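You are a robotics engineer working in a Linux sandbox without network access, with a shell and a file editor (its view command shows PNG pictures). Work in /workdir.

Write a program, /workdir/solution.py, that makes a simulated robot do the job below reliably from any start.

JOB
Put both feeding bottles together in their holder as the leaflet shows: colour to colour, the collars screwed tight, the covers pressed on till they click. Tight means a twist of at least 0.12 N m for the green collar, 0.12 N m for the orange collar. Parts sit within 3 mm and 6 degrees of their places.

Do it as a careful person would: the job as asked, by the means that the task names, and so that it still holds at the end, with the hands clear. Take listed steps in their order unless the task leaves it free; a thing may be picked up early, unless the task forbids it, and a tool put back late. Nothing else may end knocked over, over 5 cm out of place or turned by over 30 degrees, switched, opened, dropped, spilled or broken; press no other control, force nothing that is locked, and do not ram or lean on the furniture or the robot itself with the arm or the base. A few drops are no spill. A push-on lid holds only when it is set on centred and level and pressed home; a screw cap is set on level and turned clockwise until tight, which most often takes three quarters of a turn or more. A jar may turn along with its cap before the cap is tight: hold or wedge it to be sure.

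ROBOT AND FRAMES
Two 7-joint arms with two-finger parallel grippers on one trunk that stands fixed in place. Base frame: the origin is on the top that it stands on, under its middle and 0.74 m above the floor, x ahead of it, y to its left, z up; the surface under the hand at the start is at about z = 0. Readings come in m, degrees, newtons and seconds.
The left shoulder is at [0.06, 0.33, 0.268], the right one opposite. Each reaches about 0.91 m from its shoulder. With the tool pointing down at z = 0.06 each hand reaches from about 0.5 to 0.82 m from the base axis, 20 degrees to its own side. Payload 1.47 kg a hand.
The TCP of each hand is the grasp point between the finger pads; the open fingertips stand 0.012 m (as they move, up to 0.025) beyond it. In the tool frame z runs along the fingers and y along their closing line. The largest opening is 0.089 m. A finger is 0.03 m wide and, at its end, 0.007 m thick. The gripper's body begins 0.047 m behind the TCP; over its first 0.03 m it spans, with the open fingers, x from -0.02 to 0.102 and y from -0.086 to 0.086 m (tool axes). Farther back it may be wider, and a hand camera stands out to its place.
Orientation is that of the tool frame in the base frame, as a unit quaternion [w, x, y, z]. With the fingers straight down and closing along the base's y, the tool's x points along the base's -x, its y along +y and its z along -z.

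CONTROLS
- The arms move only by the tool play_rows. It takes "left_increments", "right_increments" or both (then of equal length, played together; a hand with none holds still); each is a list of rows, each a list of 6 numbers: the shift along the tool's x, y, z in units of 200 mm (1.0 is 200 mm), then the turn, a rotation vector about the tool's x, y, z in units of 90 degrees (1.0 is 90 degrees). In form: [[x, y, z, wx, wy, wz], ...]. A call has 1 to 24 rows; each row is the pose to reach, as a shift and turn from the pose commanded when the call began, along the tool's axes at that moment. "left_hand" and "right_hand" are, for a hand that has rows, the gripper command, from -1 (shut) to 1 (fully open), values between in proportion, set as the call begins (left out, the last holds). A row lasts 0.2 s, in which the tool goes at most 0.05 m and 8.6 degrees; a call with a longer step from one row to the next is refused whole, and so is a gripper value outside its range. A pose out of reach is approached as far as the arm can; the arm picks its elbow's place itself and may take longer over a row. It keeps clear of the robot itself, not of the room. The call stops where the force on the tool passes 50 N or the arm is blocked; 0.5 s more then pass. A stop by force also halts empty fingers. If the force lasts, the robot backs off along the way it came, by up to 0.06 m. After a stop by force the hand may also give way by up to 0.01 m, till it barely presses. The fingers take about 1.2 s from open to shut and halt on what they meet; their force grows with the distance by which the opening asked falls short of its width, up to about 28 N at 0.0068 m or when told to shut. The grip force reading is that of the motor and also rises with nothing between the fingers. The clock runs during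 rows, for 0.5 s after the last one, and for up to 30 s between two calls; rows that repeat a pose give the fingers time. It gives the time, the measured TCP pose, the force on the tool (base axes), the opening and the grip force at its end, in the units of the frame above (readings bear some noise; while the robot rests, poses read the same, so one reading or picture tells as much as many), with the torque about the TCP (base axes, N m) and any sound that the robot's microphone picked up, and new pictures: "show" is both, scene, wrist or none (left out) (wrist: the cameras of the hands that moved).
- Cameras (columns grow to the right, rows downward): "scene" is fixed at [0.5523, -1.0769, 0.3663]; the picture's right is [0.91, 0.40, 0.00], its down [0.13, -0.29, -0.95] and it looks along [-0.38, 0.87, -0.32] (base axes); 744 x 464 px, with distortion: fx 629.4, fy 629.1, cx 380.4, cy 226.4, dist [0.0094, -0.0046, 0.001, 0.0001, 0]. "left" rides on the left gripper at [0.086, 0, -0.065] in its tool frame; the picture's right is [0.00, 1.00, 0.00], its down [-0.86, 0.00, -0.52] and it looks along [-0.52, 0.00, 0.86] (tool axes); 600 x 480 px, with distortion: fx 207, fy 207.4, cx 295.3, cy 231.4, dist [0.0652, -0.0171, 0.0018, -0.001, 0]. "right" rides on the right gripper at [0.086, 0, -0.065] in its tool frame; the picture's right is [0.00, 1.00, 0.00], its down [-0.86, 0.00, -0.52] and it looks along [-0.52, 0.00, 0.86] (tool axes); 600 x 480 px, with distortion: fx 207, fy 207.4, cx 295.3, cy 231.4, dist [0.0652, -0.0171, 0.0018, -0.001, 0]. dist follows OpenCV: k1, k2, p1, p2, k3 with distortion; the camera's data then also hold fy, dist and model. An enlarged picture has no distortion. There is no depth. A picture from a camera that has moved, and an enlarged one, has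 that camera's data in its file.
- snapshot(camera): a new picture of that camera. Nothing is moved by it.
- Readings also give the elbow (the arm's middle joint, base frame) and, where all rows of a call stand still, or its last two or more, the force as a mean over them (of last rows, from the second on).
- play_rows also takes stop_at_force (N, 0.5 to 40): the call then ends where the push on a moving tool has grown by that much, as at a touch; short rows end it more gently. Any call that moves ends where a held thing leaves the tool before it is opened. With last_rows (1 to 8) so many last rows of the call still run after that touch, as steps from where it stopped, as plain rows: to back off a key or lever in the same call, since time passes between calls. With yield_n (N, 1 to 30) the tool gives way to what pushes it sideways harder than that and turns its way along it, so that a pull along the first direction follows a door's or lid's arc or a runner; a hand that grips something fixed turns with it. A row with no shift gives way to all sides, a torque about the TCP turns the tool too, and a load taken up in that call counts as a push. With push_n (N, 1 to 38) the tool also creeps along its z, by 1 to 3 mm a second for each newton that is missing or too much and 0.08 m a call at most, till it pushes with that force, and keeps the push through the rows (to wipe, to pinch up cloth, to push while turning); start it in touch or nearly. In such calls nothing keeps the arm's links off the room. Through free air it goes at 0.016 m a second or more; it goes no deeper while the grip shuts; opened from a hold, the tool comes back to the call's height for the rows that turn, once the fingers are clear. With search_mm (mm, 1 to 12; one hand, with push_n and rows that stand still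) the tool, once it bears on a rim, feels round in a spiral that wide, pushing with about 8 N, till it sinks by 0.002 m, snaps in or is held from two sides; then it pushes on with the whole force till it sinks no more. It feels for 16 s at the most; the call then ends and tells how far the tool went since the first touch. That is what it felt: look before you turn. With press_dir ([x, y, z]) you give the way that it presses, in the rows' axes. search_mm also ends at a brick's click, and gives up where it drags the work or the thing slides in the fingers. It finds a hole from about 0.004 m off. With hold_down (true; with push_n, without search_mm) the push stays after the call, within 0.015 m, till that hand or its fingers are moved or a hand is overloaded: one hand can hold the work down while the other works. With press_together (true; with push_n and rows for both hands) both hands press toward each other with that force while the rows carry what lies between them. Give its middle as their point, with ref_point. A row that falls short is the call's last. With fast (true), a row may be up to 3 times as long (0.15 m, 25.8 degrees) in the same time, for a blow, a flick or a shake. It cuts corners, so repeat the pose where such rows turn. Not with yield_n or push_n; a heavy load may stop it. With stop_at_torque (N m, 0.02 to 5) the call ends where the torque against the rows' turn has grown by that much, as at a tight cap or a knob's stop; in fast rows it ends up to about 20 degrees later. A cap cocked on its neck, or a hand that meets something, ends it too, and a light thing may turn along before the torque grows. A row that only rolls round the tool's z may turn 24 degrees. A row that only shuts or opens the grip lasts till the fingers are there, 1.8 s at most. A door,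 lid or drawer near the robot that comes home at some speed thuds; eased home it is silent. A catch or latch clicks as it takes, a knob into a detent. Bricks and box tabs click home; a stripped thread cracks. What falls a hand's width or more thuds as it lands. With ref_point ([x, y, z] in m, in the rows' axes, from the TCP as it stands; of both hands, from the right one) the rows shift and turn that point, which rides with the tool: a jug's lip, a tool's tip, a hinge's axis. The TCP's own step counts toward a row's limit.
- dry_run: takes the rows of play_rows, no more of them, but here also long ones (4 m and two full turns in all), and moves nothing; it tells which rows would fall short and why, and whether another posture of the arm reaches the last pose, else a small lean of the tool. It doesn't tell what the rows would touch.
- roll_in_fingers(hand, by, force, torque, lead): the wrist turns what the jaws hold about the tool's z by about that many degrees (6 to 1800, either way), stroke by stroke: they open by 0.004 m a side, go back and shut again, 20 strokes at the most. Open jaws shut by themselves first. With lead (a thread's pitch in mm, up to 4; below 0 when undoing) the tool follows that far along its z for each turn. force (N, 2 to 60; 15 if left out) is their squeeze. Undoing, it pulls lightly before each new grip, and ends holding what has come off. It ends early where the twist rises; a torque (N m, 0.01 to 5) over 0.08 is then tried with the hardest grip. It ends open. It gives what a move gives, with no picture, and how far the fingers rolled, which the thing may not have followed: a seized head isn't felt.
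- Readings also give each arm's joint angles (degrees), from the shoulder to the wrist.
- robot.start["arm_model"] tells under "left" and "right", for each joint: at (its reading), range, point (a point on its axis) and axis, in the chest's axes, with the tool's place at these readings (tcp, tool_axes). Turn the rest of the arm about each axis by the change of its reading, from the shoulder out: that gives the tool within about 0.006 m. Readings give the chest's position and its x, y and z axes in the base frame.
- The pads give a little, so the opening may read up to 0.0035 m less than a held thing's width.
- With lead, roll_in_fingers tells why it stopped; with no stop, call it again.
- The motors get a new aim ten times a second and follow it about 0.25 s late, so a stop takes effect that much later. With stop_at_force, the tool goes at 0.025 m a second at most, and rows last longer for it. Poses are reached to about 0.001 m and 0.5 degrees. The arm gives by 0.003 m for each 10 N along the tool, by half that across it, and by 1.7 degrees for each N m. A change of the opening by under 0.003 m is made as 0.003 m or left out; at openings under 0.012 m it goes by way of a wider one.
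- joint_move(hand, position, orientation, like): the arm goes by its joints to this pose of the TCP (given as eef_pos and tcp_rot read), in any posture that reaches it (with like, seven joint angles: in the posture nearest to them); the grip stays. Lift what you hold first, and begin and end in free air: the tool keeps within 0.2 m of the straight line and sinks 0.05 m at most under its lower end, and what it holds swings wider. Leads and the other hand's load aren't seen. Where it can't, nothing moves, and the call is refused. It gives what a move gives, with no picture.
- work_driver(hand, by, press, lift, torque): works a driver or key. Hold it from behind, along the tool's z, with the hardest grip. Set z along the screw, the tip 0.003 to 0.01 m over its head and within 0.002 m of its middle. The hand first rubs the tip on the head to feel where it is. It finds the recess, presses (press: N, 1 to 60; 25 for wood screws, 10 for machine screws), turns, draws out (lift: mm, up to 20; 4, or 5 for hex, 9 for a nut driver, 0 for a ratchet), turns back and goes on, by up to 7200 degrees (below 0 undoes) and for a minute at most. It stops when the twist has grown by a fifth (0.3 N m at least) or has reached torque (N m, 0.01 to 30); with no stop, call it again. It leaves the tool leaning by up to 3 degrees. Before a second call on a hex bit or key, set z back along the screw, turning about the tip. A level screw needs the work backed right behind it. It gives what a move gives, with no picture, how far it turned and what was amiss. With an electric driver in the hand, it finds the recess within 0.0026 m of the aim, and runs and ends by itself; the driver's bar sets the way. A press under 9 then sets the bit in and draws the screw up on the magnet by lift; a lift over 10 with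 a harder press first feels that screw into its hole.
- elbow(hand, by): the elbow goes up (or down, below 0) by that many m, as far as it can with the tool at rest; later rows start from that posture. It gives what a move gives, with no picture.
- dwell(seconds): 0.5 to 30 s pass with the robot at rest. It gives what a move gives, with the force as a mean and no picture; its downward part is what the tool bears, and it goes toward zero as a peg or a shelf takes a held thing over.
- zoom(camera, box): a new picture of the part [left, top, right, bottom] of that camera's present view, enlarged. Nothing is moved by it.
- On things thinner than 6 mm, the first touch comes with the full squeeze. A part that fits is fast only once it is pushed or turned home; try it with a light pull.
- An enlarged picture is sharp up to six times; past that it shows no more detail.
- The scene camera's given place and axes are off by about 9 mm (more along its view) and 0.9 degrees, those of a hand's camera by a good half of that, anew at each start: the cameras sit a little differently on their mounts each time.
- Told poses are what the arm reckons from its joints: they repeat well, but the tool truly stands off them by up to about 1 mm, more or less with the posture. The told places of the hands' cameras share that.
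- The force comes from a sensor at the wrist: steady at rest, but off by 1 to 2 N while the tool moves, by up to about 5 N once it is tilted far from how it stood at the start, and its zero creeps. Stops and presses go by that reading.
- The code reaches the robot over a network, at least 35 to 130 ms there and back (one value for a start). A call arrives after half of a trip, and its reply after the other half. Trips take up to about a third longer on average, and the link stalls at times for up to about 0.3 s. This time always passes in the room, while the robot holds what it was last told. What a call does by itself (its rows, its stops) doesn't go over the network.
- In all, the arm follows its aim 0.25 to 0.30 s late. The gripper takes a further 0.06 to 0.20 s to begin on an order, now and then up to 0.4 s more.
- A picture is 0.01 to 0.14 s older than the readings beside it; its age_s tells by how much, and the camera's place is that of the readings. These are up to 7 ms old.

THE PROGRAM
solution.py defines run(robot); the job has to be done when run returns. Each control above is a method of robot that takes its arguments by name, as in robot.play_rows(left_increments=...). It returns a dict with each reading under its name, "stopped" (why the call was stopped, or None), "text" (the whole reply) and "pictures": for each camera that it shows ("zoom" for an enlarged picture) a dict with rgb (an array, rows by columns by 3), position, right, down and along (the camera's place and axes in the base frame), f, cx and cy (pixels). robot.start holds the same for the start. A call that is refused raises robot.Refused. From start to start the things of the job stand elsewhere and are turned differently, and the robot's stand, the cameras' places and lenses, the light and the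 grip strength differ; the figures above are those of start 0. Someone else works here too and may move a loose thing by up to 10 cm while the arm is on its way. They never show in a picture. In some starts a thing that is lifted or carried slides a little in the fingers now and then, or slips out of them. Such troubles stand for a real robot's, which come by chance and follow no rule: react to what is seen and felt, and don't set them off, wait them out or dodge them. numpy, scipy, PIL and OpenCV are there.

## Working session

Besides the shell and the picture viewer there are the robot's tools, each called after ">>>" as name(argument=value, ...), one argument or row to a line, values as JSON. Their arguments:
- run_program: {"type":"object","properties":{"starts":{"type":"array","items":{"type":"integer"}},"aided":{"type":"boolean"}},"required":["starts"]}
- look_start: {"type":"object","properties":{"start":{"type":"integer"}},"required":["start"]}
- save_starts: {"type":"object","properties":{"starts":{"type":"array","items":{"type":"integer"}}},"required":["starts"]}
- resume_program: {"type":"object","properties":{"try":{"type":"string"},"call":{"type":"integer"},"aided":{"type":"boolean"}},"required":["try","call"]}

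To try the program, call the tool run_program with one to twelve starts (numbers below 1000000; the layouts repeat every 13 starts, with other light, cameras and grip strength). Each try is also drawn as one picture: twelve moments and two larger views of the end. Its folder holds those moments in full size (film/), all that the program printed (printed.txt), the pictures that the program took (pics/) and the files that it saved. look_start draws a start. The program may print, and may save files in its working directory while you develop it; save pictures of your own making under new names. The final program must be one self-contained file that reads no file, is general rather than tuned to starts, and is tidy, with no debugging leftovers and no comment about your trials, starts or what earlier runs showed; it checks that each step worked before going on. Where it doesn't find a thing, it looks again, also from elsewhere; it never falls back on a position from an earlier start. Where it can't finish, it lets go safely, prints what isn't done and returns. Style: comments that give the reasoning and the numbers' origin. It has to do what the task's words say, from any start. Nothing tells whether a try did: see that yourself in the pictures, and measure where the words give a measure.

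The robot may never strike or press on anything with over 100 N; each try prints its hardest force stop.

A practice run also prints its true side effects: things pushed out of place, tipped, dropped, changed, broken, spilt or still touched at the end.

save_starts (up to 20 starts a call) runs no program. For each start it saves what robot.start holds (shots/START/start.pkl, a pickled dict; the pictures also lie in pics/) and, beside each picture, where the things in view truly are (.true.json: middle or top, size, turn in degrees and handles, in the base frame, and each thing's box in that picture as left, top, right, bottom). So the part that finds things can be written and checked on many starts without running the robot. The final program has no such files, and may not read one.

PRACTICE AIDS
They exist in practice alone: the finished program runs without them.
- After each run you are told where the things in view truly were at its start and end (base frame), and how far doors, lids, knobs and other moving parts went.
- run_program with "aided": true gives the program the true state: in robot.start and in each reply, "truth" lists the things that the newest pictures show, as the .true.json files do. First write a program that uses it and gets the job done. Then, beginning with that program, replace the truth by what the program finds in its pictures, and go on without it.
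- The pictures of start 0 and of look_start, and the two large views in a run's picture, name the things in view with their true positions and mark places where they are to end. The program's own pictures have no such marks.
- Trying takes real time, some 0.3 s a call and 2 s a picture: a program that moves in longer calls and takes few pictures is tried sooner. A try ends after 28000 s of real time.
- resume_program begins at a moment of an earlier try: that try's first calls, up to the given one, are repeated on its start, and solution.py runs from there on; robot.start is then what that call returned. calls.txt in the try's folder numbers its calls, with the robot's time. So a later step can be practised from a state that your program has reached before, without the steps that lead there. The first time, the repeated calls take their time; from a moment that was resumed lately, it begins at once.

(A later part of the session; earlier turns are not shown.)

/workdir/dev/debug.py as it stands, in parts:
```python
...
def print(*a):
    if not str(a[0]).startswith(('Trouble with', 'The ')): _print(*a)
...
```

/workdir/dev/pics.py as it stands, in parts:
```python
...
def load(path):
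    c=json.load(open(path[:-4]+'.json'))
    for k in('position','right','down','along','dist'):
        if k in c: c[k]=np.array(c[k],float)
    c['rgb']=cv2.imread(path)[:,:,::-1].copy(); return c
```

```bash
cd /workdir; cat src/b_vision.py; cat dev/x6.py dev/debug.py dev/build.sh dev/hl.sh
```

```text
# ---------------------------------------------------------------- pictures

# The hand camera's place in the tool frame, as the data sheet gives it.
MOUNT = pose_of([0.086, 0, -0.0642],
                Rotation.from_matrix(np.array([[0, 1, 0], [-0.856, 0, -0.517], [-0.517, 0, 0.856]]).T).as_matrix())


class View:
    """A picture of the hand camera. `error` is how the camera truly sits against its told place."""

    def __init__(self, picture, error, opening):
        self.rgb = np.asarray(picture["rgb"], np.float32)
        self.focal = np.array([picture["f"], picture.get("fy", picture["f"])])
        self.centre = np.array([picture["cx"], picture["cy"]])
        self.dist = picture.get("dist")
        axes = np.c_[picture["right"], picture["down"], picture["along"]]
        self.told = pose_of(picture["position"], Rotation.from_matrix(axes).as_matrix())
        self.tool = self.told @ np.linalg.inv(MOUNT)
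        self.error, self.opening = error, opening
        self.load = None        # a held part that is in the way: its Solid, and the room's pose in its frame
        self.gradients = {}

    @property
    def camera(self):
        return self.told @ self.error

    def project(self, points):
        local = apply(np.linalg.inv(self.camera), points)
        xy = local[..., :2] / np.maximum(local[..., 2:], 1e-3)
        if self.dist is not None:
            k1, k2, p1, p2, _ = self.dist
            x, y = xy[..., 0], xy[..., 1]
            r2 = x * x + y * y
            # The lens model holds only inside the picture; past its corners it would fold back.
            scale = 1 + k1 * np.minimum(r2, 3.5) + k2 * np.minimum(r2, 3.5) ** 2
            xy = np.stack([x * scale + 2 * p1 * x * y + p2 * (r2 + 2 * x * x),
                           y * scale + 2 * p2 * x * y + p1 * (r2 + 2 * y * y)], -1)
        return xy * self.focal + self.centre

    def pixels_per_metre(self, point):
        return self.focal[0] / max(apply(np.linalg.inv(self.camera), point)[2], 0.03)

    def sees(self, points):
        """Whether the points lie in the picture and not behind the fingers, the gripper's body or its load."""
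        pixel = self.project(points)
        seen = ((pixel > 2) & (pixel < np.array(self.rgb.shape[1::-1]) - 3)).all(-1)
        to_tool = np.linalg.inv(self.tool)
        eye, local = apply(to_tool, self.camera[:3, 3]), apply(to_tool, points)
        pad, tip = self.opening / 2 - 0.8 * MM, fingertip(self.opening) + 1 * MM
        for side in ([1, 1, 1], [1, -1, 1]):
            for low, high in (([-0.0155, pad, -0.03], [0.0155, pad + 0.009, tip]),
                              ([-0.0155, pad, -0.03], [0.0155, pad + 0.016, tip - 0.016]),
                              ([-0.02, pad, -0.1], [0.02, pad + 0.045, tip - 0.04]),
                              ([-0.04, 0, -0.2], [0.04, 0.06, -0.06])):
                seen &= ~ray_hits_box(eye * side, local * side, low, high)
        if self.load is not None:
            solid, to_part = self.load
            seen[seen] = ~solid.hides(apply(to_part, self.camera[:3, 3]), apply(to_part, points[seen]))
        return seen

    def gradient(self, blur):
        """Colour gradients along columns and rows. The root evens out bright and dim light."""
        blur = 0.8 * 1.35 ** round(np.log(max(blur / 0.8, 1)) / np.log(1.35))      # few sizes, to save memory
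        if blur not in self.gradients:
            self.gradients = dict(list(self.gradients.items())[-1:])
            smooth = cv2.GaussianBlur(np.sqrt(self.rgb / self.rgb.mean()), (0, 0), blur)
            self.gradients[blur] = [cv2.Sobel(smooth, cv2.CV_32F, *order) * blur / 8 for order in ((1, 0), (0, 1))]
        return self.gradients[blur]

    def contrast(self, pixels, normals, blur):
        """Edge strength at the pixels, across the given normals."""
        by_column, by_row = (sample(image, pixels) for image in self.gradient(blur))
        return np.linalg.norm(by_column * normals[..., :1] + by_row * normals[..., 1:], axis=-1)


def sample(image, pixels):
    return cv2.remap(image, pixels.astype(np.float32), None, cv2.INTER_LINEAR)


EDGE = 0.02     # contrast of a faint but real edge; grain stays under half of it


def seen_edges(view, solid, pose, hidden=None):
    """The part's edge points that the view shows (part's frame), with their pixels and picture normals."""
    points, directions = solid.edges(apply(np.linalg.inv(pose), view.camera[:3, 3]))
    seen = view.sees(apply(pose, points))
    if hidden is not None:
        seen &= ~hidden(view.camera[:3, 3], apply(pose, points))
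    points, directions = points[seen], directions[seen]
    pixels = view.project(apply(pose, points))
    along = unit(view.project(apply(pose, points + 0.2 * MM * directions)) - pixels)
    return points, pixels, along[:, ::-1] * [1, -1]


def match_edges(view, solid, pose, reach, hidden=None):
    """For each edge point the pixel of the nearest clear edge within reach, and a weight for it."""
    points, pixels, normals = seen_edges(view, solid, pose, hidden)
    if not len(points):
        return points, pixels, normals, np.zeros(0)
    span = max(reach * view.pixels_per_metre(pose[:3, 3]), 2.0)
    steps = np.linspace(-span, span, 25)
    strength = view.contrast(pixels[:, None] + steps[:, None] * normals[:, None], normals[:, None], span / 5)
    left, middle, right = strength[:, :-2], strength[:, 1:-1], strength[:, 2:]
    merit = (middle >= left) * (middle > right) * np.sqrt(middle) * np.exp(-(steps[1:-1] / span) ** 2)
    best = np.arange(len(points)), merit.argmax(1)
    left, middle, right = left[best], middle[best], right[best]
    between = 0.5 * (right - left) / np.maximum(2 * middle - left - right, 1e-9)
    offset = steps[1:-1][best[1]] + np.clip(between, -0.5, 0.5) * (steps[1] - steps[0])
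    return points, pixels + offset[:, None] * normals, normals, (merit[best] > 0) * ramp(middle, EDGE / 4, EDGE)


def edge_score(views, solid, pose, shifts=np.zeros((1, 3)), blur=0.4 * MM, hidden=None, most=1000):
    """How well the part's edges lie on the pictures' edges, for each shift of the part."""
    total, count = np.zeros(len(shifts)), 0
    for view in views:
        points, _, normals = seen_edges(view, solid, pose, hidden)
        points, normals = (values[::len(points) // most + 1] for values in (points, normals))
        if len(points):
            pixels = view.project(apply(pose, points) + shifts[:, None])
            scale = blur * view.pixels_per_metre(pose[:3, 3])
            across = view.contrast(pixels, normals, scale)
            along = view.contrast(pixels, normals[:, ::-1] * [1, -1], scale)
            # Contrast along an edge speaks against it, so clutter earns nothing.
            total += ((across - along) / (across + along + EDGE)).sum(1)
            count += len(points)
    return total / max(count, 30)


def fit_edges(views, solid, pose, spread, hidden=None, reaches=(3, 2, 1.2, 0.8)):
    """The pose near the given one at which the edges fit best.

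    spread: how far the part may be off, along (m) and about (degrees) the x, y, z of its present frame.
    """
    spread, start, change = np.array(spread, float), pose, np.zeros(6)

    def moved(by):
        return start @ pose_of(by[:3] * spread[:3], turn(by[3:] * spread[3:]))

    for reach in np.array(reaches) * MM:
        matches = [(view, view.pixels_per_metre(pose[:3, 3]), *match_edges(view, solid, pose, reach, hidden))
                   for view in views]

        def misfit(by):
            parts = [by * 0.3]
            for view, scale, points, pixels, normals, weights in matches:
                off = ((view.project(apply(moved(by), points)) - pixels) * normals).sum(1)
                parts.append(weights * off / max(0.3 * reach * scale, 0.5))
            return np.concatenate(parts)

        change = least_squares(misfit, change, loss="cauchy", x_scale=1.0, max_nfev=8).x
        pose = moved(change)
    return pose


def fit_standing(views, solid, position, reach, hidden=None):
    """Where an upright part of known height stands within reach of the position, and its edge score."""
    step = max(reach / 10, 1 * MM)
    line = np.arange(-reach, reach + step / 2, step)
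    shifts = np.array([(x, y, 0) for x in line for y in line if np.hypot(x, y) <= reach])
    pose = pose_of(position)
    pose[:3, 3] += shifts[edge_score(views, solid, pose, shifts, 0.6 * step, hidden).argmax()]
    pose = fit_edges(views, solid, pose, [0.005, 0.005, 0, 0, 0, 0], hidden)
    return pose[:3, 3], edge_score(views, solid, pose, hidden=hidden)[0]


def fit_any_pose(views, kind, point, is_coloured, hidden=None):
    """The pose and edge score of a part that may lie any way, with one of its anchors near the point."""
    solid, line = kind.solid, np.arange(-0.036, 0.0361, 0.003)
    ball = np.array([(x, y, z) for x in line for y in line for z in line if np.linalg.norm((x, y, z)) < 0.0165])
    disc = np.array([(x, y, 0) for x in line for y in line if np.hypot(x, y) < 0.037])
    tries = []
    # Most parts come to rest flat on the table, and then their height is known.
    resting = [(tilt, True) for tilt in (0, kind.lying, 180) if point[2] < solid.height + 0.02]
    for tilt, rests in resting + [(tilt, False) for tilt in range(0, 181, 15)]:
        for side in np.linspace(0, 360, max(round(24 * (1 + rests) * np.sin(np.radians(tilt))), 1), endpoint=False):
            for anchor in kind.anchors:
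                pose = pose_of(point, turn(side * UP) @ turn([0, tilt, 0])) @ pose_of(-anchor * UP)
                lowest = apply(pose, solid.skin)[:, 2].min()
                shifts = disc - lowest * UP if rests else ball[ball[:, 2] + lowest > -0.006]
                if len(shifts):
                    scores = edge_score(views, solid, pose, shifts, 2 * MM, hidden, most=50)
                    group = (rests, np.searchsorted([1, 50, 130], tilt))
                    tries.append((scores.max(), group, pose_of(shifts[scores.argmax()]) @ pose))
    tries.sort(key=lambda item: -item[0])
    # Standing, lying and upside down can look much alike, so the best of each group get a closer fit.
    best = None, 0
    for group in sorted({item[1] for item in tries}):
        starts = (pose for _, its_group, pose in tries if its_group == group and is_coloured(pose))
        for pose in islice(starts, 4 if group[1] == 2 else 2):
            pose = fit_edges(views, solid, pose, [0.01, 0.01, 0.01, 15, 15, 0], hidden, (6, 4, 3, 2, 1.2, 0.8))
            score = edge_score(views, solid, pose, hidden=hidden)[0]
            if score > best[1] and apply(pose, solid.skin)[:, 2].min() > -0.007 and is_coloured(pose):
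                best = pose, score
    return best


class Outline:
    """The edges of a gripped part just as one picture shows them, squashed or not; stands in for its Solid."""

    def __init__(self, view, solid, pose, squash=1):
        points, pixels, normals, weights = match_edges(view, solid, pose @ np.diag([1, squash, 1, 1]), 2 * MM)
        points = points * [1, squash, 1]
        picture_axes = (pose[:3, :3].T @ view.camera[:3, :2]).T
        depth = apply(np.linalg.inv(view.camera) @ pose, points)[:, 2:]
        points = points + (pixels - view.project(apply(pose, points))) * depth / view.focal @ picture_axes
        self.points = points[weights > 0.7]
        self.directions = (normals[:, ::-1] * [-1, 1] @ picture_axes)[weights > 0.7]

    def edges(self, eye):
        return self.points, self.directions
X = dict(rng=None, plan={}, force=None)
def plan_for(self, part):
    if X['rng'] is None:
        X['rng'] = rng = np.random.default_rng(int(abs(self.arm.camera_error[0, 3]) * 1e5) + DEV.get('seed', 0))
        for k in (TEATS, COVERS):
            for c, what in zip(COLOURS, rng.permutation(DEV['what'])): X['plan'][k, c] = str(what)
    return X['plan'].get((part.kind, part.colour))
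_plan = Job.plan_pick
def plan_pick(self, part):
    global LEANS
    keep = LEANS
    if part.kind is TEATS and part.position[2] < 0.05: LEANS = (int(np.random.default_rng(N['call']).choice((0, 20, 26, 32))),) + keep
    try: return _plan(self, part)
    finally: LEANS = keep
Job.plan_pick = plan_pick
_ins = Job.insert
def insert(self, kind, goal):
    part = self.held
    if plan_for(self, part) == 'askew':
        del X['plan'][kind, part.colour]
        off = X['rng'].uniform(0.0035, 0.0055) * heading(bearing(goal[:3, 0]) + X['rng'].choice((0, 180)) + X['rng'].uniform(-40, 40))
        say('TESTASKEW', part, off * 1e3)
        self.lower(pose_of(off + (0.004 if kind is COVERS else 0) * UP) @ goal, 0.02, 4)
        return
    _ins(self, kind, goal)
    if kind is TEATS: say(f"AB lean={180-tilt_of(self.arm.pose()):.0f} stop={bool(self.arm.state['stopped'])} F={self.arm.state['right_ft_force'][2]}")
Job.insert = insert
_put = Job.put
def put(self, part):
    _put(self, part)
    if part.placed and plan_for(self, part) == 'off':
        del X['plan'][part.kind, part.colour]
        say('TESTOFF', part)
        part.placed, part.astray, X['force'] = False, True, part
Job.put = put
_seated = Job.is_seated
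def is_seated(self, part):
    if X['force'] is part: X['force'] = None; return False
    return _seated(self, part)
Job.is_seated = is_seated
def a_draw(self, r, pose):
    views, p0, q, s = N['fit']
    if pose[2, 3] > 0.09: say(f"  DRAW pic{views[0].n} score={s:.2f}", [(t['name'][:12], t['foot_top_z'][0], t['tilt']) for t in N['truth'] if apart(t['centre'], pose[:3, 3]) < 0.03])
wrap_method('draw_off', a_draw)


# ======== development wrapper (not in the final file)
import pickle, time, traceback
LOG = []; TXT = []; N = dict(call=0, pic=0, truth=[], depth=0)
np.set_printoptions(precision=1, suppress=True, linewidth=200)
_print = print
def print(*a):
    if not str(a[0]).startswith(('Trouble with', 'The ')): _print(*a)
def say(*a): TXT.append(' '.join(str(x) for x in a))
def true_near(p, kind=None):
    c = [(np.linalg.norm(np.array([*t['centre'][:2], t['foot_top_z'][0]]) - p), i) for i, t in enumerate(N['truth'])
         if kind is None or t['name'].endswith(kind.name.replace('socket', 'holder'))]
    return N['truth'][min(c)[1]] if c else None
def true_off(p, kind):
    t = true_near(p, kind)
    if t is None: return ''
    q = np.array([*t['centre'][:2], t['foot_top_z'][0]])
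    if kind is SOCKETS: q = min((q + g * 0.055 * heading(t['yaw']) for g in (-1, 1)), key=lambda x: apart(x, p))
    return f"err={(p - q) * 1e3} tilt={t['tilt']}"
_call = Arm.call
def call(self, control, **k):
    N['call'] += 1
    try: r = _call(self, control, **k)
    except Dropped:
        say(f"    #{N['call']} t={self.state['clock']} DROP at p={self.pose()[:3,3]*1e3} w={self.opening*1e3:.1f} heard={self.state.get('heard')}"); raise
    if r.get('truth'): N['truth'] = r['truth']
    for c in r.get('pictures', {}).values(): N['pic'] += 1; c['n'] = N['pic']
    if control not in ('dry_run', 'zoom', 'snapshot'):
        p = self.pose(); o = {a: (np.round(b, 2).tolist() if a != 'right_increments' else len(b)) for a, b in k.items() if a in ('right_increments', 'right_hand', 'push_n', 'stop_at_force', 'yield_n', 'search_mm')}
        ex = [l[:110] for l in r['text'].split('\n') if not l.startswith(('left_', 'right_', 'clock', 'chest')) and 'joints allow' not in l]
        say(f"    #{N['call']} t={r['clock']} {list(o.values())} p={p[:3,3]*1e3} tw={wrap(bearing(p[:3,0])-bearing(p[:3,3]-BASE)):.0f} ln={180-tilt_of(p):.1f} F={r['right_ft_force']} T={r['right_wrist_torque'][2]} w={r['right_width']*1e3:.1f} g={r['right_grip_force']} e={r['right_elbow'][2]*1e3:.0f}", ex or '', r.get('heard') or '')
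    elif control == 'dry_run' and 'fall short' in r['text']: say(f"    #{N['call']} dry:", r['text'][r['text'].find('fall short'):][10:130])
    return r
Arm.call = call
_vi = View.__init__
def vi(self, picture, error, opening): _vi(self, picture, error, opening); self.n = picture.get('n')
View.__init__ = vi
def vrec(v): return dict(n=v.n, error=v.error, opening=v.opening, call=N['call'], truth=N['truth'])
_fs = fit_standing
def fit_standing(views, solid, position, reach, hidden=None):
    q, s = _fs(views, solid, position, reach, hidden); N['fit'] = (views, position, q, s); N.setdefault('fits', []).append(N['fit']); N['fits'] = N['fits'][-3:]; return q, s
def wrap_method(name, after=None):
    f = getattr(Job, name)
    def g(self, *a, **k):
        if after is None: say(f"{name} {' '.join(str(x) for x in a if isinstance(x, (Part, str)))} #{N['call']}")
        r = None
        try:
            r = f(self, *a, **k); return r
        except Trouble as t:
            if not getattr(t, 'said', 0): say('  TROUBLE', t); t.said = 1
            raise
        finally:
            if after: after(self, r, *a)
    setattr(Job, name, g)
def a_measure(self, r, part, *a):
    views, p0, q, s = N['fit']
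    if views[0].n != N['pic']: return
    say(f"  measure {part} pic{views[0].n} moved={(q-p0)[:2]*1e3} score={s:.2f}", true_off(q, part.kind))
    LOG.append(dict(vrec(views[0]), what='measure', kind=part.kind.name, colour=part.colour, placed=part.placed, p0=p0, q=q, score=s))
def a_stack(self, r, colour):
    fs = [f for f in N['fits'] if f[0] and f[0][0].n == N['pic']]
    if not fs: return
    top = self.room.stack(colour)[-1]; views, p0, q, s = fs[0]
    say(f"  stack {top} pic{N['pic']} moved={(q-p0)[:2]*1e3} scores={[round(float(f[3]), 2) for f in fs]} top={(fs[1][2]-q)[:2]*1e3 if len(fs) > 1 else ''}", true_off(at_height(q, top.position[2]), top.kind))
    LOG.append(dict(vrec(views[0]), what='measure', kind=top.kind.name, colour=colour, placed=True, p0=at_height(p0, top.position[2]), q=at_height(q, top.position[2]), score=s))
def true_in_tool(self, tag):
    p = self.arm.pose(); t = true_near((p @ np.linalg.inv(self.hold))[:3, 3], self.held.kind)
    return f"{tag} true-mine middle (tool) {apply(np.linalg.inv(p), np.array(t['centre'])) * 1e3 - apply(np.linalg.inv(self.hold), self.held.solid.height / 2 * UP) * 1e3} tilt {t['tilt']}" if t else ''
def a_hand(self, r):
    if self.held: say(f"  hold pic{N['pic']} hold={self.hold[:3,3]*1e3} exact={self.exact}", true_in_tool(self, ''))
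_fa = Job.recognise
def recognise(self, part, views, point):
    t0 = time.process_time(); r = _fa(self, part, views, point); N['any'] = (views, point, r, time.process_time() - t0); return r
Job.recognise = recognise
def a_inspect(self, r, part, point):
    if r is None: return
    if 'any' not in N: return say('  inspect: no views', point * 1e3)
    views, _, (pose, s), dt = N.pop('any')
    if pose is None: return say('  inspect: nothing at', point * 1e3, [v.n for v in views], [(t['centre'], t['tilt']) for t in N['truth'] if t['name'].endswith(part.kind.name)])
    mid = apply(pose, part.solid.height / 2 * UP); t = true_near(mid, part.kind)
    say(f"  inspect {part} pics{[v.n for v in views]} at {point*1e3} -> mid {mid*1e3} tilt {tilt_of(pose):.0f} to {bearing(pose[:3,2]):.0f} s={s:.2f} {dt:.0f}s", f"true {np.array(t['centre'])*1e3} tilt {t['tilt']}" if t else '')
    for v in views: LOG.append(dict(vrec(v), what='inspect', kind=part.kind.name, colour=part.colour, point=point, fit=pose, score=s, others=[(o.kind.name, o.pose) for o in self.room.standing([part])], leaflet=self.room.leaflet))
def a_find(self, r, views):
    say('  found', [f"{p.kind.name[:3]}{p.colour[0]} {np.round(p.position[:2]*1e3).astype(int).tolist()}" for p in self.room.standing() if not p.placed or p.kind is SOCKETS], 'missing', [str(m) for m in self.room.parts.values() if m.pose is None])
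    LOG.append(dict(what='survey', views=[vrec(v) for v in views], parts=[(o.kind.name, o.colour, o.pose, o.placed) for o in self.room.parts.values()]))
def a_cal(self, r, c): say('  camera', self.arm.camera_error[:3, 3] * 1e3, np.round(difference(np.eye(4), self.arm.camera_error)[1], 2).tolist())
for n_, a_ in (('measure', a_measure), ('check_stack', a_stack), ('check_hold', a_hand), ('inspect', a_inspect), ('find_all', a_find), ('calibrate_camera', a_cal)): wrap_method(n_, a_)
for n_ in ('pick_standing', 'pick_fallen', 'shove_out', 'find_vent_in_hand', 'put', 'set_down', 'screw', 'press', 'look_round', 'search_for'): wrap_method(n_)
class Stop(BaseException): pass
STATES = {}
def dump_state(job):
    return dict(parts={(k.name, c): {a: b for a, b in vars(p).items() if a not in ('kind', 'solid')} for (k, c), p in job.room.parts.items()},
                leaflet=job.room.leaflet, pegs=job.room.pegs, error=job.arm.camera_error, lens={a: b for a, b in job.arm.lens.items() if a != 'rgb'},
                held=job.held and (job.held.kind.name, job.held.colour), hold=job.hold, exact=job.exact, width=job.width, outline=job.outline and dict(vars(job.outline)))
def load_state(robot, path, call):
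    st = pickle.loads(pickle.load(open(path + '/states.pkl', 'rb'))[call]); lens = dict(st['lens'], rgb=np.zeros((480, 600, 3), np.uint8))
    robot.start.setdefault('pictures', {}).setdefault('right', lens)
    job = Job(robot); job.arm.lens = lens; job.arm.camera_error = st['error']; job.room.leaflet = st['leaflet']; job.room.pegs = st['pegs']
    for (k, c), p in job.room.parts.items():
        vars(p).update(st['parts'][k.name, c])
        if st['held'] == (k.name, c): job.held = p
    job.hold, job.exact, job.width = st['hold'], st['exact'], st.get('width', 0)
    if st['outline']: job.outline = Outline.__new__(Outline); vars(job.outline).update(st['outline'])
    if 'right_eef_pos' not in robot.start: job.arm.call('dwell', seconds=0.5)
    return job
_adv = Job.advance
def advance(self, part):
    STATES[N['call']] = pickle.dumps(dump_state(self)); flush()
    if sum('TROUBLE' in l for l in TXT) > DEV.get('troubles', 4): raise Stop('troubles')
    if self.arm.state['clock'] > DEV.get('clock', 800): raise Stop('clock')
    if DEV.get('until') and DEV['until'](self, part): raise Stop('until')
    try:
        if DEV.get('hook') and DEV['hook'](self, part): return
        return _adv(self, part)
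    except Trouble as t:
        if not getattr(t, 'said', 0): say('  TROUBLE', t); t.said = 1
        raise
    except Exception:
        say('  TROUBLE EXC', traceback.format_exc()[-900:]); raise
Job.advance = advance
_rec = Job.recover
def recover(self, part, count):
    if sum('TROUBLE' in l for l in TXT) > DEV.get('troubles', 4): raise Stop('troubles')
    try: return _rec(self, part, count)
    except Trouble: raise
    except Exception:
        say('  TROUBLE EXC', traceback.format_exc()[-900:]); raise
Job.recover = recover
_stroke = Job.stroke
def stroke(self, *a):
    r = _stroke(self, *a); say(f"  stroke push={a[2]} turned={r[0]:.0f} twist={r[1]:.3f}"); N['twist'] = N.get('twist', []) + [round(r[1], 2)] * bool(r[1] > 0.12); return r
Job.stroke = stroke
def flush():
    open('log.txt', 'w').write('\n'.join(TXT) + '\n'); pickle.dump(LOG, open('log.pkl', 'wb')); pickle.dump(STATES, open('states.pkl', 'wb'))
_run = run
def run(robot):
    import resource
    t0 = time.process_time()
    try:
        if isinstance(DEV.get('resume'), list):
            def at(r): return float([l for l in open(f'/workdir/runs/{r[0]}/calls.txt') if l.split()[0] == str(r[1])][0].split()[1])
            now = robot.start.get('clock') or robot.dwell(seconds=0.5)['clock'] - 0.5
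            DEV['resume'] = min(DEV['resume'], key=lambda r: abs(at(r) - now))
        if DEV.get('resume'):
            N['call'] = DEV['resume'][1]; job = load_state(robot, '/workdir/runs/' + DEV['resume'][0], DEV['resume'][1])
            if DEV.get('survey'): job.look_round()
            job.work()
        else: _run(robot)
    except (Exception, Stop) as e:
        say(traceback.format_exc()[-900:]); print('EXC', repr(e)[:200])
    tr = [l.replace('the ', '').replace(' of ', ' ') for l in TXT if 'TROUBLE' in l]
    print(f"calls {N['call']} pics {N['pic']} cpu {time.process_time()-t0:.0f}s {resource.getrusage(0).ru_maxrss>>10}MB twists {[float(t) for t in N.get('twist', [])]} troubles:", [l[10:60] for l in tr if 'TEST' not in l][:8])
    flush()
DEV = {}
#!/bin/bash
cd /workdir; cat src/[a-z]_*.py > solution.py
if [ "$1" != final ]; then cat dev/debug.py >> solution.py; [ -n "$2" ] && cat $2 >> solution.py; [ -n "$1" ] && echo "DEV.update($1)" >> solution.py; fi
python3 -c "exec(open('solution.py').read())" && wc -l solution.py
#!/bin/bash
# high-level log
grep -vE "^    #|^  stroke|^  hold|^  measure|^  stack" /workdir/runs/$1/log.txt | sed -e 's/ of the / /g' -e 's/the //g' -e 's/; commanded pose.*//' -e 's/  */ /g' | cut -c1-${2:-170}
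```

```bash
cd /workdir; python3 - <<'E'
import pickle,numpy as np
R=pickle.load(open('out/t20.pkl','rb'))
typ={'bottle':.59,'vent tube':.66,'teat':.67,'collar':.55,'cover':.53}
for kind in typ:
    for label,sel in (('right',lambda r:r[2]),('wrong',lambda r:not r[2] and r[1]),('absent',lambda r:not r[1])):
        a=np.array([r[3:6] for r in R if r[0]==kind and sel(r)])
        if len(a): print(f'{kind:10}{label:7}n={len(a):4} score',np.round(np.percentile(a[:,0],[0,2,10,50,98,100]),2),'colour',np.round(np.percentile(a[:,1],[0,2,10,50,98,100]),2))
print()
for r in R:
    ok=r[3]>0.7*typ[r[0]] and r[4]>0.3 and r[5]<0.0025
    if ok!=r[2]: print('MISJUDGED',r)
print('near misses')
for r in R:
    if not r[2] and r[3]>0.55*typ[r[0]] and r[4]>0.2 and r[5]<0.0025: print(r)
E
grep -n "def colour_maps" -A28 src/c_search.py; grep -n "def covered" -A14 src/*.py; grep -n "def surface" -A14 src/a_geometry.py;  grep -n "def upper" -A10 src/a_geometry.py
```

```text
bottle    right  n= 137 score [0.52 0.53 0.55 0.59 0.68 0.7 ] colour [0.35 0.38 0.4  0.44 0.55 0.57]
bottle    absent n=  70 score [-0.06 -0.05 -0.03  0.04  0.2   0.23] colour [0.   0.01 0.04 0.1  0.18 0.2 ]
vent tube right  n= 145 score [0.15 0.6  0.63 0.66 0.73 0.75] colour [0.31 0.6  0.73 0.86 0.97 0.98]
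vent tube absent n= 137 score [0.06 0.1  0.25 0.34 0.5  0.52] colour [0.   0.   0.   0.   0.07 0.08]
teat      right  n= 131 score [0.22 0.57 0.6  0.67 0.75 0.76] colour [0.68 0.7  0.8  0.92 0.98 1.  ]
teat      wrong  n=  15 score [0.25 0.25 0.28 0.35 0.48 0.49] colour [0.   0.   0.   0.62 0.82 0.83]
teat      absent n= 145 score [0.25 0.3  0.34 0.39 0.47 0.48] colour [0.   0.   0.   0.   0.22 0.77]
collar    right  n= 279 score [0.22 0.48 0.51 0.55 0.74 0.77] colour [0.69 0.75 0.79 0.91 1.   1.  ]
collar    wrong  n=   2 score [0.29 0.29 0.29 0.3  0.31 0.31] colour [0.87 0.87 0.88 0.94 1.   1.  ]
collar    absent n= 146 score [-0.06 -0.04 -0.03  0.04  0.12  0.29] colour [0.   0.   0.   0.01 0.34 0.88]
cover     right  n= 205 score [0.42 0.46 0.49 0.53 0.58 0.6 ] colour [0.83 0.86 0.88 0.92 0.97 0.99]
cover     absent n= 281 score [-0.03  0.    0.03  0.09  0.2   0.31] colour [0.12 0.16 0.19 0.31 0.73 0.96]

MISJUDGED ('collar', True, True, 0.23730675084634487, 0.9618426561355591, 0.00012697781432647015, '054_start101', 76)
MISJUDGED ('collar', True, True, 0.25205402068874894, 0.9478273391723633, 0.00011018157933911239, '054_start106', 91)
MISJUDGED ('collar', True, True, 0.22466722759729893, 0.9581789374351501, 0.000927655426317719, '054_start111', 76)
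MISJUDGED ('vent tube', True, True, 0.1472880514836849, 0.41967204213142395, 0.00025094761539954795, '054_start113', 54)
MISJUDGED ('teat', True, True, 0.21765794776871755, 0.8956907987594604, 0.0016893654841906563, '054_start114', 75)
MISJUDGED ('vent tube', True, True, 0.19260932045404033, 0.307358980178833, 0.00013474866865221974, '054_start116', 54)
near misses
('teat', False, False, 0.4313001710637488, 0.26674437522888184, 0.0011557405472606495, '030_start70', 55)
('teat', False, False, 0.38414464500766815, 0.20531630516052246, 0.0012711645850667032, '030_start76', 77)
('teat', True, False, 0.4054373936801765, 0.8251636624336243, 0.0018321574372631858, '054_start114', 66)
('collar', True, False, 0.30646068097795837, 0.9994310736656189, 0.0023283818311722634, '054_start114', 68)
('teat', False, False, 0.44298550991600727, 0.21339674293994904, 0.0009469053988823403, '054_start116', 70)
30:def colour_maps(view, table):
31-    """For each colour how surely each pixel has it. Ratios to the table's colour cancel light and cast."""
32-    ratio = np.log((cv2.GaussianBlur(view.rgb, (0, 0), 0.7) + 4) / (table + 4)).astype(np.float32)
33-    light = ratio[..., 1]
34-    # White things are 0.16 redder and 0.14 less blue than the table.
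35-    red, blue = ratio[..., 0] - light - 0.16, ratio[..., 2] - light + 0.14
36-    burnt_out = ramp(view.rgb.min(-1), 225, 245)
37-    grey = np.maximum(ramp(np.hypot(red, blue), 0.15, 0.08), burnt_out)
38-    maps = {"green": ramp(np.minimum(-red, -blue), 0.02, 0.12),
39-            "orange": ramp(red - blue, 0.12, 0.3) * ramp(red, -0.08, 0.0),
40-            "blue": ramp(blue - red + 0.3 * np.minimum(light, 0.4), 0.42, 0.52),
41-            "grey": grey * ramp(light, -0.7, -0.4),
42-            "white": grey * ramp(light, -0.15, 0.15),
43-            "dark": ramp(light, -0.3, -0.7),
44-            "table": ramp(np.hypot(red + 0.16, blue - 0.14), 0.14, 0.09) * ramp(light, -0.9, -0.6)}
45-    return {name: values.astype(np.float32) for name, values in maps.items()}
46-
47-
48-# What a part looks like from above: (colour, height, inner and outer radius in mm, share that is enough).
49-# A share of 0 means that the colour must be absent there.
50-def collar_marks(colour):
51-    return [(colour, 20, 15, 22, 0.8), ("dark", 22, 0, 10, 0.8), (colour, 11, 32, 38, 0)]
52-
53-
54-def cover_marks(colour):
55-    return [(colour, 42, 0, 12, 1), (colour, 15, 0, 22, 1), (colour, 20, 38, 44, 0)]
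56-
57-
58-BOTTLE_MARKS = [("grey", 108, 0, 18, 0.8), ("grey", 45, 0, 24, 0.7), ("grey", 80, 40, 46, 0)]
src/c_search.py:64:def covered(view, shapes):
src/c_search.py-65-    """Which pixels lie within the outline of one of the shapes, each a set of points."""
src/c_search.py-66-    mask = np.zeros(view.rgb.shape[:2], np.uint8)
src/c_search.py-67-    for points in shapes:
src/c_search.py-68-        cv2.fillConvexPoly(mask, cv2.convexHull(view.project(points).clip(-5000, 5000).astype(np.int32)), 1)
src/c_search.py-69-    return cv2.dilate(mask, np.ones((3, 3), np.uint8)) > 0
src/c_search.py-70-
src/c_search.py-71-
src/c_search.py-72-def cell_of(points):
src/c_search.py-73-    index = np.round((points[..., :2] - GRID[0, 0]) / CELL).astype(int).clip(0, np.array(GRID.shape[:2]) - 1)
src/c_search.py-74-    return index[..., 0], index[..., 1]
src/c_search.py-75-
src/c_search.py-76-
src/c_search.py-77-class Survey:
src/c_search.py-78-    """A few wide pictures, laid out on a grid over the table."""
103:    def surface(self, heights):
104-        """Points all round the wall at those heights (mm)."""
105-        return np.array([self.radius_at(z * MM) * heading(a) + z * MM * UP for z in heights for a in range(0, 360, 15)])
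106-
107-    def upper(self, above):
108-        """The same part where only what lies above that height (mm) is in sight."""
109-        return Solid(self.profile / MM, self.rings / MM, above)
110-
111-    def edges(self, eye):
112-        """Points on the edges seen from the eye and each edge's direction, all in the part's frame."""
113-        reach, side = np.hypot(eye[0], eye[1]), np.arctan2(eye[1], eye[0])
114-        points, directions, outline = [], [], []
115-
116-        def add(r, z, angle, direction, on_outline):
117-            points.append(np.c_[r * np.cos(angle), r * np.sin(angle), z + 0 * angle])
107:    def upper(self, above):
108-        """The same part where only what lies above that height (mm) is in sight."""
109-        return Solid(self.profile / MM, self.rings / MM, above)
110-
111-    def edges(self, eye):
112-        """Points on the edges seen from the eye and each edge's direction, all in the part's frame."""
113-        reach, side = np.hypot(eye[0], eye[1]), np.arctan2(eye[1], eye[0])
114-        points, directions, outline = [], [], []
115-
116-        def add(r, z, angle, direction, on_outline):
117-            points.append(np.c_[r * np.cos(angle), r * np.sin(angle), z + 0 * angle])
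```

```bash
cd /workdir; python3 - <<'E'
import glob,re,numpy as np,collections
D=collections.defaultdict(list)
for f in glob.glob('runs/*/log.txt'):
    r=f.split('/')[1]
    if int(r[:3])<25: continue
    for l in open(f):
        m=re.match(r"  stack (.*) pic\d+ moved=.* scores=\[(.*?)\] top=\[(.*?)\] (.*)",l)
        if m:
            k=[x for x in ('socket','vent','teat','collar','cover','bottle') if x in m[1]][0]
            s=[float(x) for x in m[2].split(',')]
            if len(s)>1: D[k].append((s[1],r,l.strip()))
for k,v in D.items():
    a=np.array([x[0] for x in v]); print(k,len(a),np.round(np.percentile(a,[0,0.5,2,10,50,98]),2))
    for x in sorted(v)[:7]: print('    ',x[1],x[2][:150])
E
```

```text
socket 159 [0.55 0.57 0.58 0.63 0.68 0.77]
     030_start71 stack socket of the green bottle pic15 moved=[0.4 1. ] scores=[0.55, 0.55] top=[-0. -0.] err=[-0.2 -0.7  0. ] tilt=0
     029_start70 stack socket of the orange bottle pic56 moved=[0.7 0.3] scores=[0.57, 0.57] top=[-0.  0.] err=[ 0.3 -1.1  0. ] tilt=0
     027_start58 stack socket of the green bottle pic15 moved=[-0.2  1.4] scores=[0.58, 0.58] top=[-0.  0.] err=[-0.5  0.6  0. ] tilt=0
     029_start70 stack socket of the green bottle pic50 moved=[0.5 0.7] scores=[0.58, 0.58] top=[-0. -0.] err=[ 0. -1.  0.] tilt=0
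     030_start70 stack socket of the orange bottle pic21 moved=[-0.1  0.9] scores=[0.6, 0.6] top=[ 0. -0.] err=[ 0.  -0.8  0. ] tilt=0
     052_start108 stack socket of the green bottle pic15 moved=[-0.4  0.4] scores=[0.6, 0.6] top=[-0. -0.] err=[-1.   0.2  0. ] tilt=0
     054_start106 stack socket of the orange bottle pic21 moved=[ 0.  -0.1] scores=[0.6, 0.6] top=[0. 0.] err=[ 0.7 -0.8  0. ] tilt=0
bottle 314 [0.2  0.32 0.49 0.56 0.62 0.69]
     052_start106 stack green bottle pic109 moved=[-0.7  0.8] scores=[0.23, 0.2] top=[-2.9 -1.9] err=[ 6.4 -8.4  1. ] tilt=10
     027_start54 stack green bottle pic61 moved=[6.6 3.8] scores=[0.16, 0.32] top=[-6.6 -0.3] err=[7.7 0.1 0. ] tilt=0
     052_start106 stack green bottle pic120 moved=[7.8 9.8] scores=[0.03, 0.32] top=[-9.1  1.8] err=[   7.9   10.5 -118. ] tilt=0
     027_start54 stack green bottle pic59 moved=[-0.3 -0.1] scores=[0.46, 0.46] top=[-0.  0.] err=[ 0.1 -0.7  0. ] tilt=0
     027_start54 stack green bottle pic96 moved=[-0.2 -0.4] scores=[0.47, 0.47] top=[0. 0.] err=[ 1.  -0.3  0. ] tilt=0
     028_start59 stack orange bottle pic41 moved=[1. 0.] scores=[0.47, 0.47] top=[ 0. -0.] err=[0.2 0.8 0. ] tilt=0
     028_start59 stack green bottle pic17 moved=[-0.2  1. ] scores=[0.49, 0.49] top=[-0. -0.] err=[-0.7  1.   0. ] tilt=0
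vent 359 [0.   0.   0.02 0.1  0.66 0.74]
     052_start101 stack vent tube of the green bottle pic47 moved=[ 9.  -2.6] scores=[0.04, 0.0] top=[-18.5  -1.8] err=[-66.3  21.9  40. ] tilt=87
     052_start108 stack vent tube of the green bottle pic111 moved=[21.6 -6.7] scores=[0.02, 0.0] top=[-14.3  12.1] err=[-19.  -79.6  41. ] tilt=89
     052_start108 stack vent tube of the green bottle pic86 moved=[-9.2 -6.6] scores=[0.0, -0.0] top=[0.2 4.6] err=[-47.9 -78.5  40. ] tilt=96
     052_start111 stack vent tube of the green bottle pic68 moved=[-7.7 -8.5] scores=[0.04, 0.0] top=[ 1.5 -2.8] err=[ -28.5 -120.7   37. ] tilt=89
     052_start108 stack vent tube of the green bottle pic159 moved=[7.2 6.6] scores=[0.02, 0.01] top=[-16.6 -15.3] err=[-33.4 -66.3  41. ] tilt=89
     029_start71 stack vent tube of the green bottle pic140 moved=[-6.2  6.9] scores=[0.04, 0.02] top=[-0.8  0.3] err=[ 49.5 -56.4  40. ] tilt=87
     052_start108 stack vent tube of the green bottle pic54 moved=[ 1.  -7.1] scores=[0.0, 0.02] top=[-0.8  1.9] err=[-37.7 -79.   40. ] tilt=96
teat 301 [-0.05 -0.02  0.29  0.62  0.69  0.75]
     026_start49 stack teat of the orange bottle pic168 moved=[0.8 6. ] scores=[-0.03, -0.05] top=[-8.6 -0.1] err=[-78.2  87.5   0. ] tilt=0
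     026_start49 stack teat of the orange bottle pic162 moved=[3.8 6.1] scores=[-0.02, -0.03] top=[-0.   0.2] err=[-75.2  87.7   0. ] tilt=0
     026_start49 stack teat of the orange bottle pic156 moved=[3.8 4.7] scores=[-0.02, -0.02] top=[ 0.1 -0. ] err=[-75.2  86.3   0. ] tilt=0
     029_start71 stack teat of the green bottle pic106 moved=[-11.    5.1] scores=[0.04, 0.02] top=[-0.1  0.1] err=[ 237.6 -146.4    0. ] tilt=0
     054_start110 stack teat of the orange bottle pic79 moved=[ 0.5 -0.6] scores=[0.31, 0.06, 0.45] top=[1.7 1.5] err=[ 67.  -86.5   0. ] tilt=0
     035_start80 stack teat of the green bottle pic64 moved=[0.3 0.4] scores=[0.45, 0.26, 0.49] top=[-2.5 -0.4]
     054_start114 stack teat of the orange bottle pic75 moved=[ 0.  -0.1] scores=[0.36, 0.29, 0.31] top=[-0.2 -2.9] err=[-1.4 -0.6  0. ] tilt=0
collar 533 [0.17 0.28 0.47 0.51 0.56 0.73]
     054_start117 stack orange collar pic99 moved=[ 0.6 -0. ] scores=[0.33, 0.17, 0.59] top=[-3.3 -0.1] err=[ 0.7 -0.5  0. ] tilt=0
     054_start111 stack green collar pic76 moved=[-0.1  0. ] scores=[0.41, 0.23, 0.41] top=[2.5 1. ] err=[ 0.9 -0.3  0. ] tilt=0
     054_start106 stack orange collar pic91 moved=[ 0.1 -0. ] scores=[0.37, 0.26, 0.38] top=[-3.2 -1.4] err=[ 0.9 -0.8  0. ] tilt=0
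     054_start114 stack orange collar pic69 moved=[-0.1  0. ] scores=[0.37, 0.29, 0.31] top=[-0.1 -2.5] err=[-3.4  0.4  2. ] tilt=20
     054_start101 stack green collar pic76 moved=[ 0.  -0.1] scores=[0.38, 0.31, 0.43] top=[-1.4 -2.4] err=[-0.1  0.6  0. ] tilt=0
     054_start114 stack orange collar pic68 moved=[ 0.3 -0.2] scores=[0.44, 0.31] top=[-2.3 -0.3] err=[-3.3  0.4  2. ] tilt=20
     026_start49 stack green collar pic122 moved=[ 1.1 -0.4] scores=[0.42, 0.33] top=[2.3 0.5] err=[-0.1 -0.2  5. ] tilt=0
cover 380 [0.42 0.44 0.46 0.49 0.53 0.58]
     054_start101 stack green cover pic88 moved=[ 0.  -0.2] scores=[0.56, 0.42] top=[0.  0.1] err=[-0.   0.5  1. ] tilt=0
     028_start56 stack green cover pic89 moved=[ 0.3 -0.1] scores=[0.44, 0.44] top=[1.4 0.6] err=[-1.  -0.6  1. ] tilt=0
     029_start65 stack green cover pic93 moved=[3.4 0.4] scores=[0.41, 0.44] top=[-0.1 -0. ] err=[ 3.1 -0.3  1. ] tilt=0
     046_start103 stack green cover pic69 moved=[ 0.4 -0.9] scores=[0.4, 0.44] top=[ 1. -0.] err=[2.  0.5 1. ] tilt=0
     028_start64 stack green cover pic103 moved=[ 0.5 -0.2] scores=[0.4, 0.45] top=[ 2.  -0.2] err=[ 0.5 -0.5  1. ] tilt=0
     042_start54 stack green cover pic113 moved=[-0.   0.1] scores=[0.49, 0.45] top=[1.1 0.8] err=[ 0.8 -0.   1. ] tilt=0
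     028_start54 stack green cover pic106 moved=[-0.2  0.2] scores=[0.44, 0.46] top=[ 1.3 -0. ] err=[1.2 0.1 1. ] tilt=0
```

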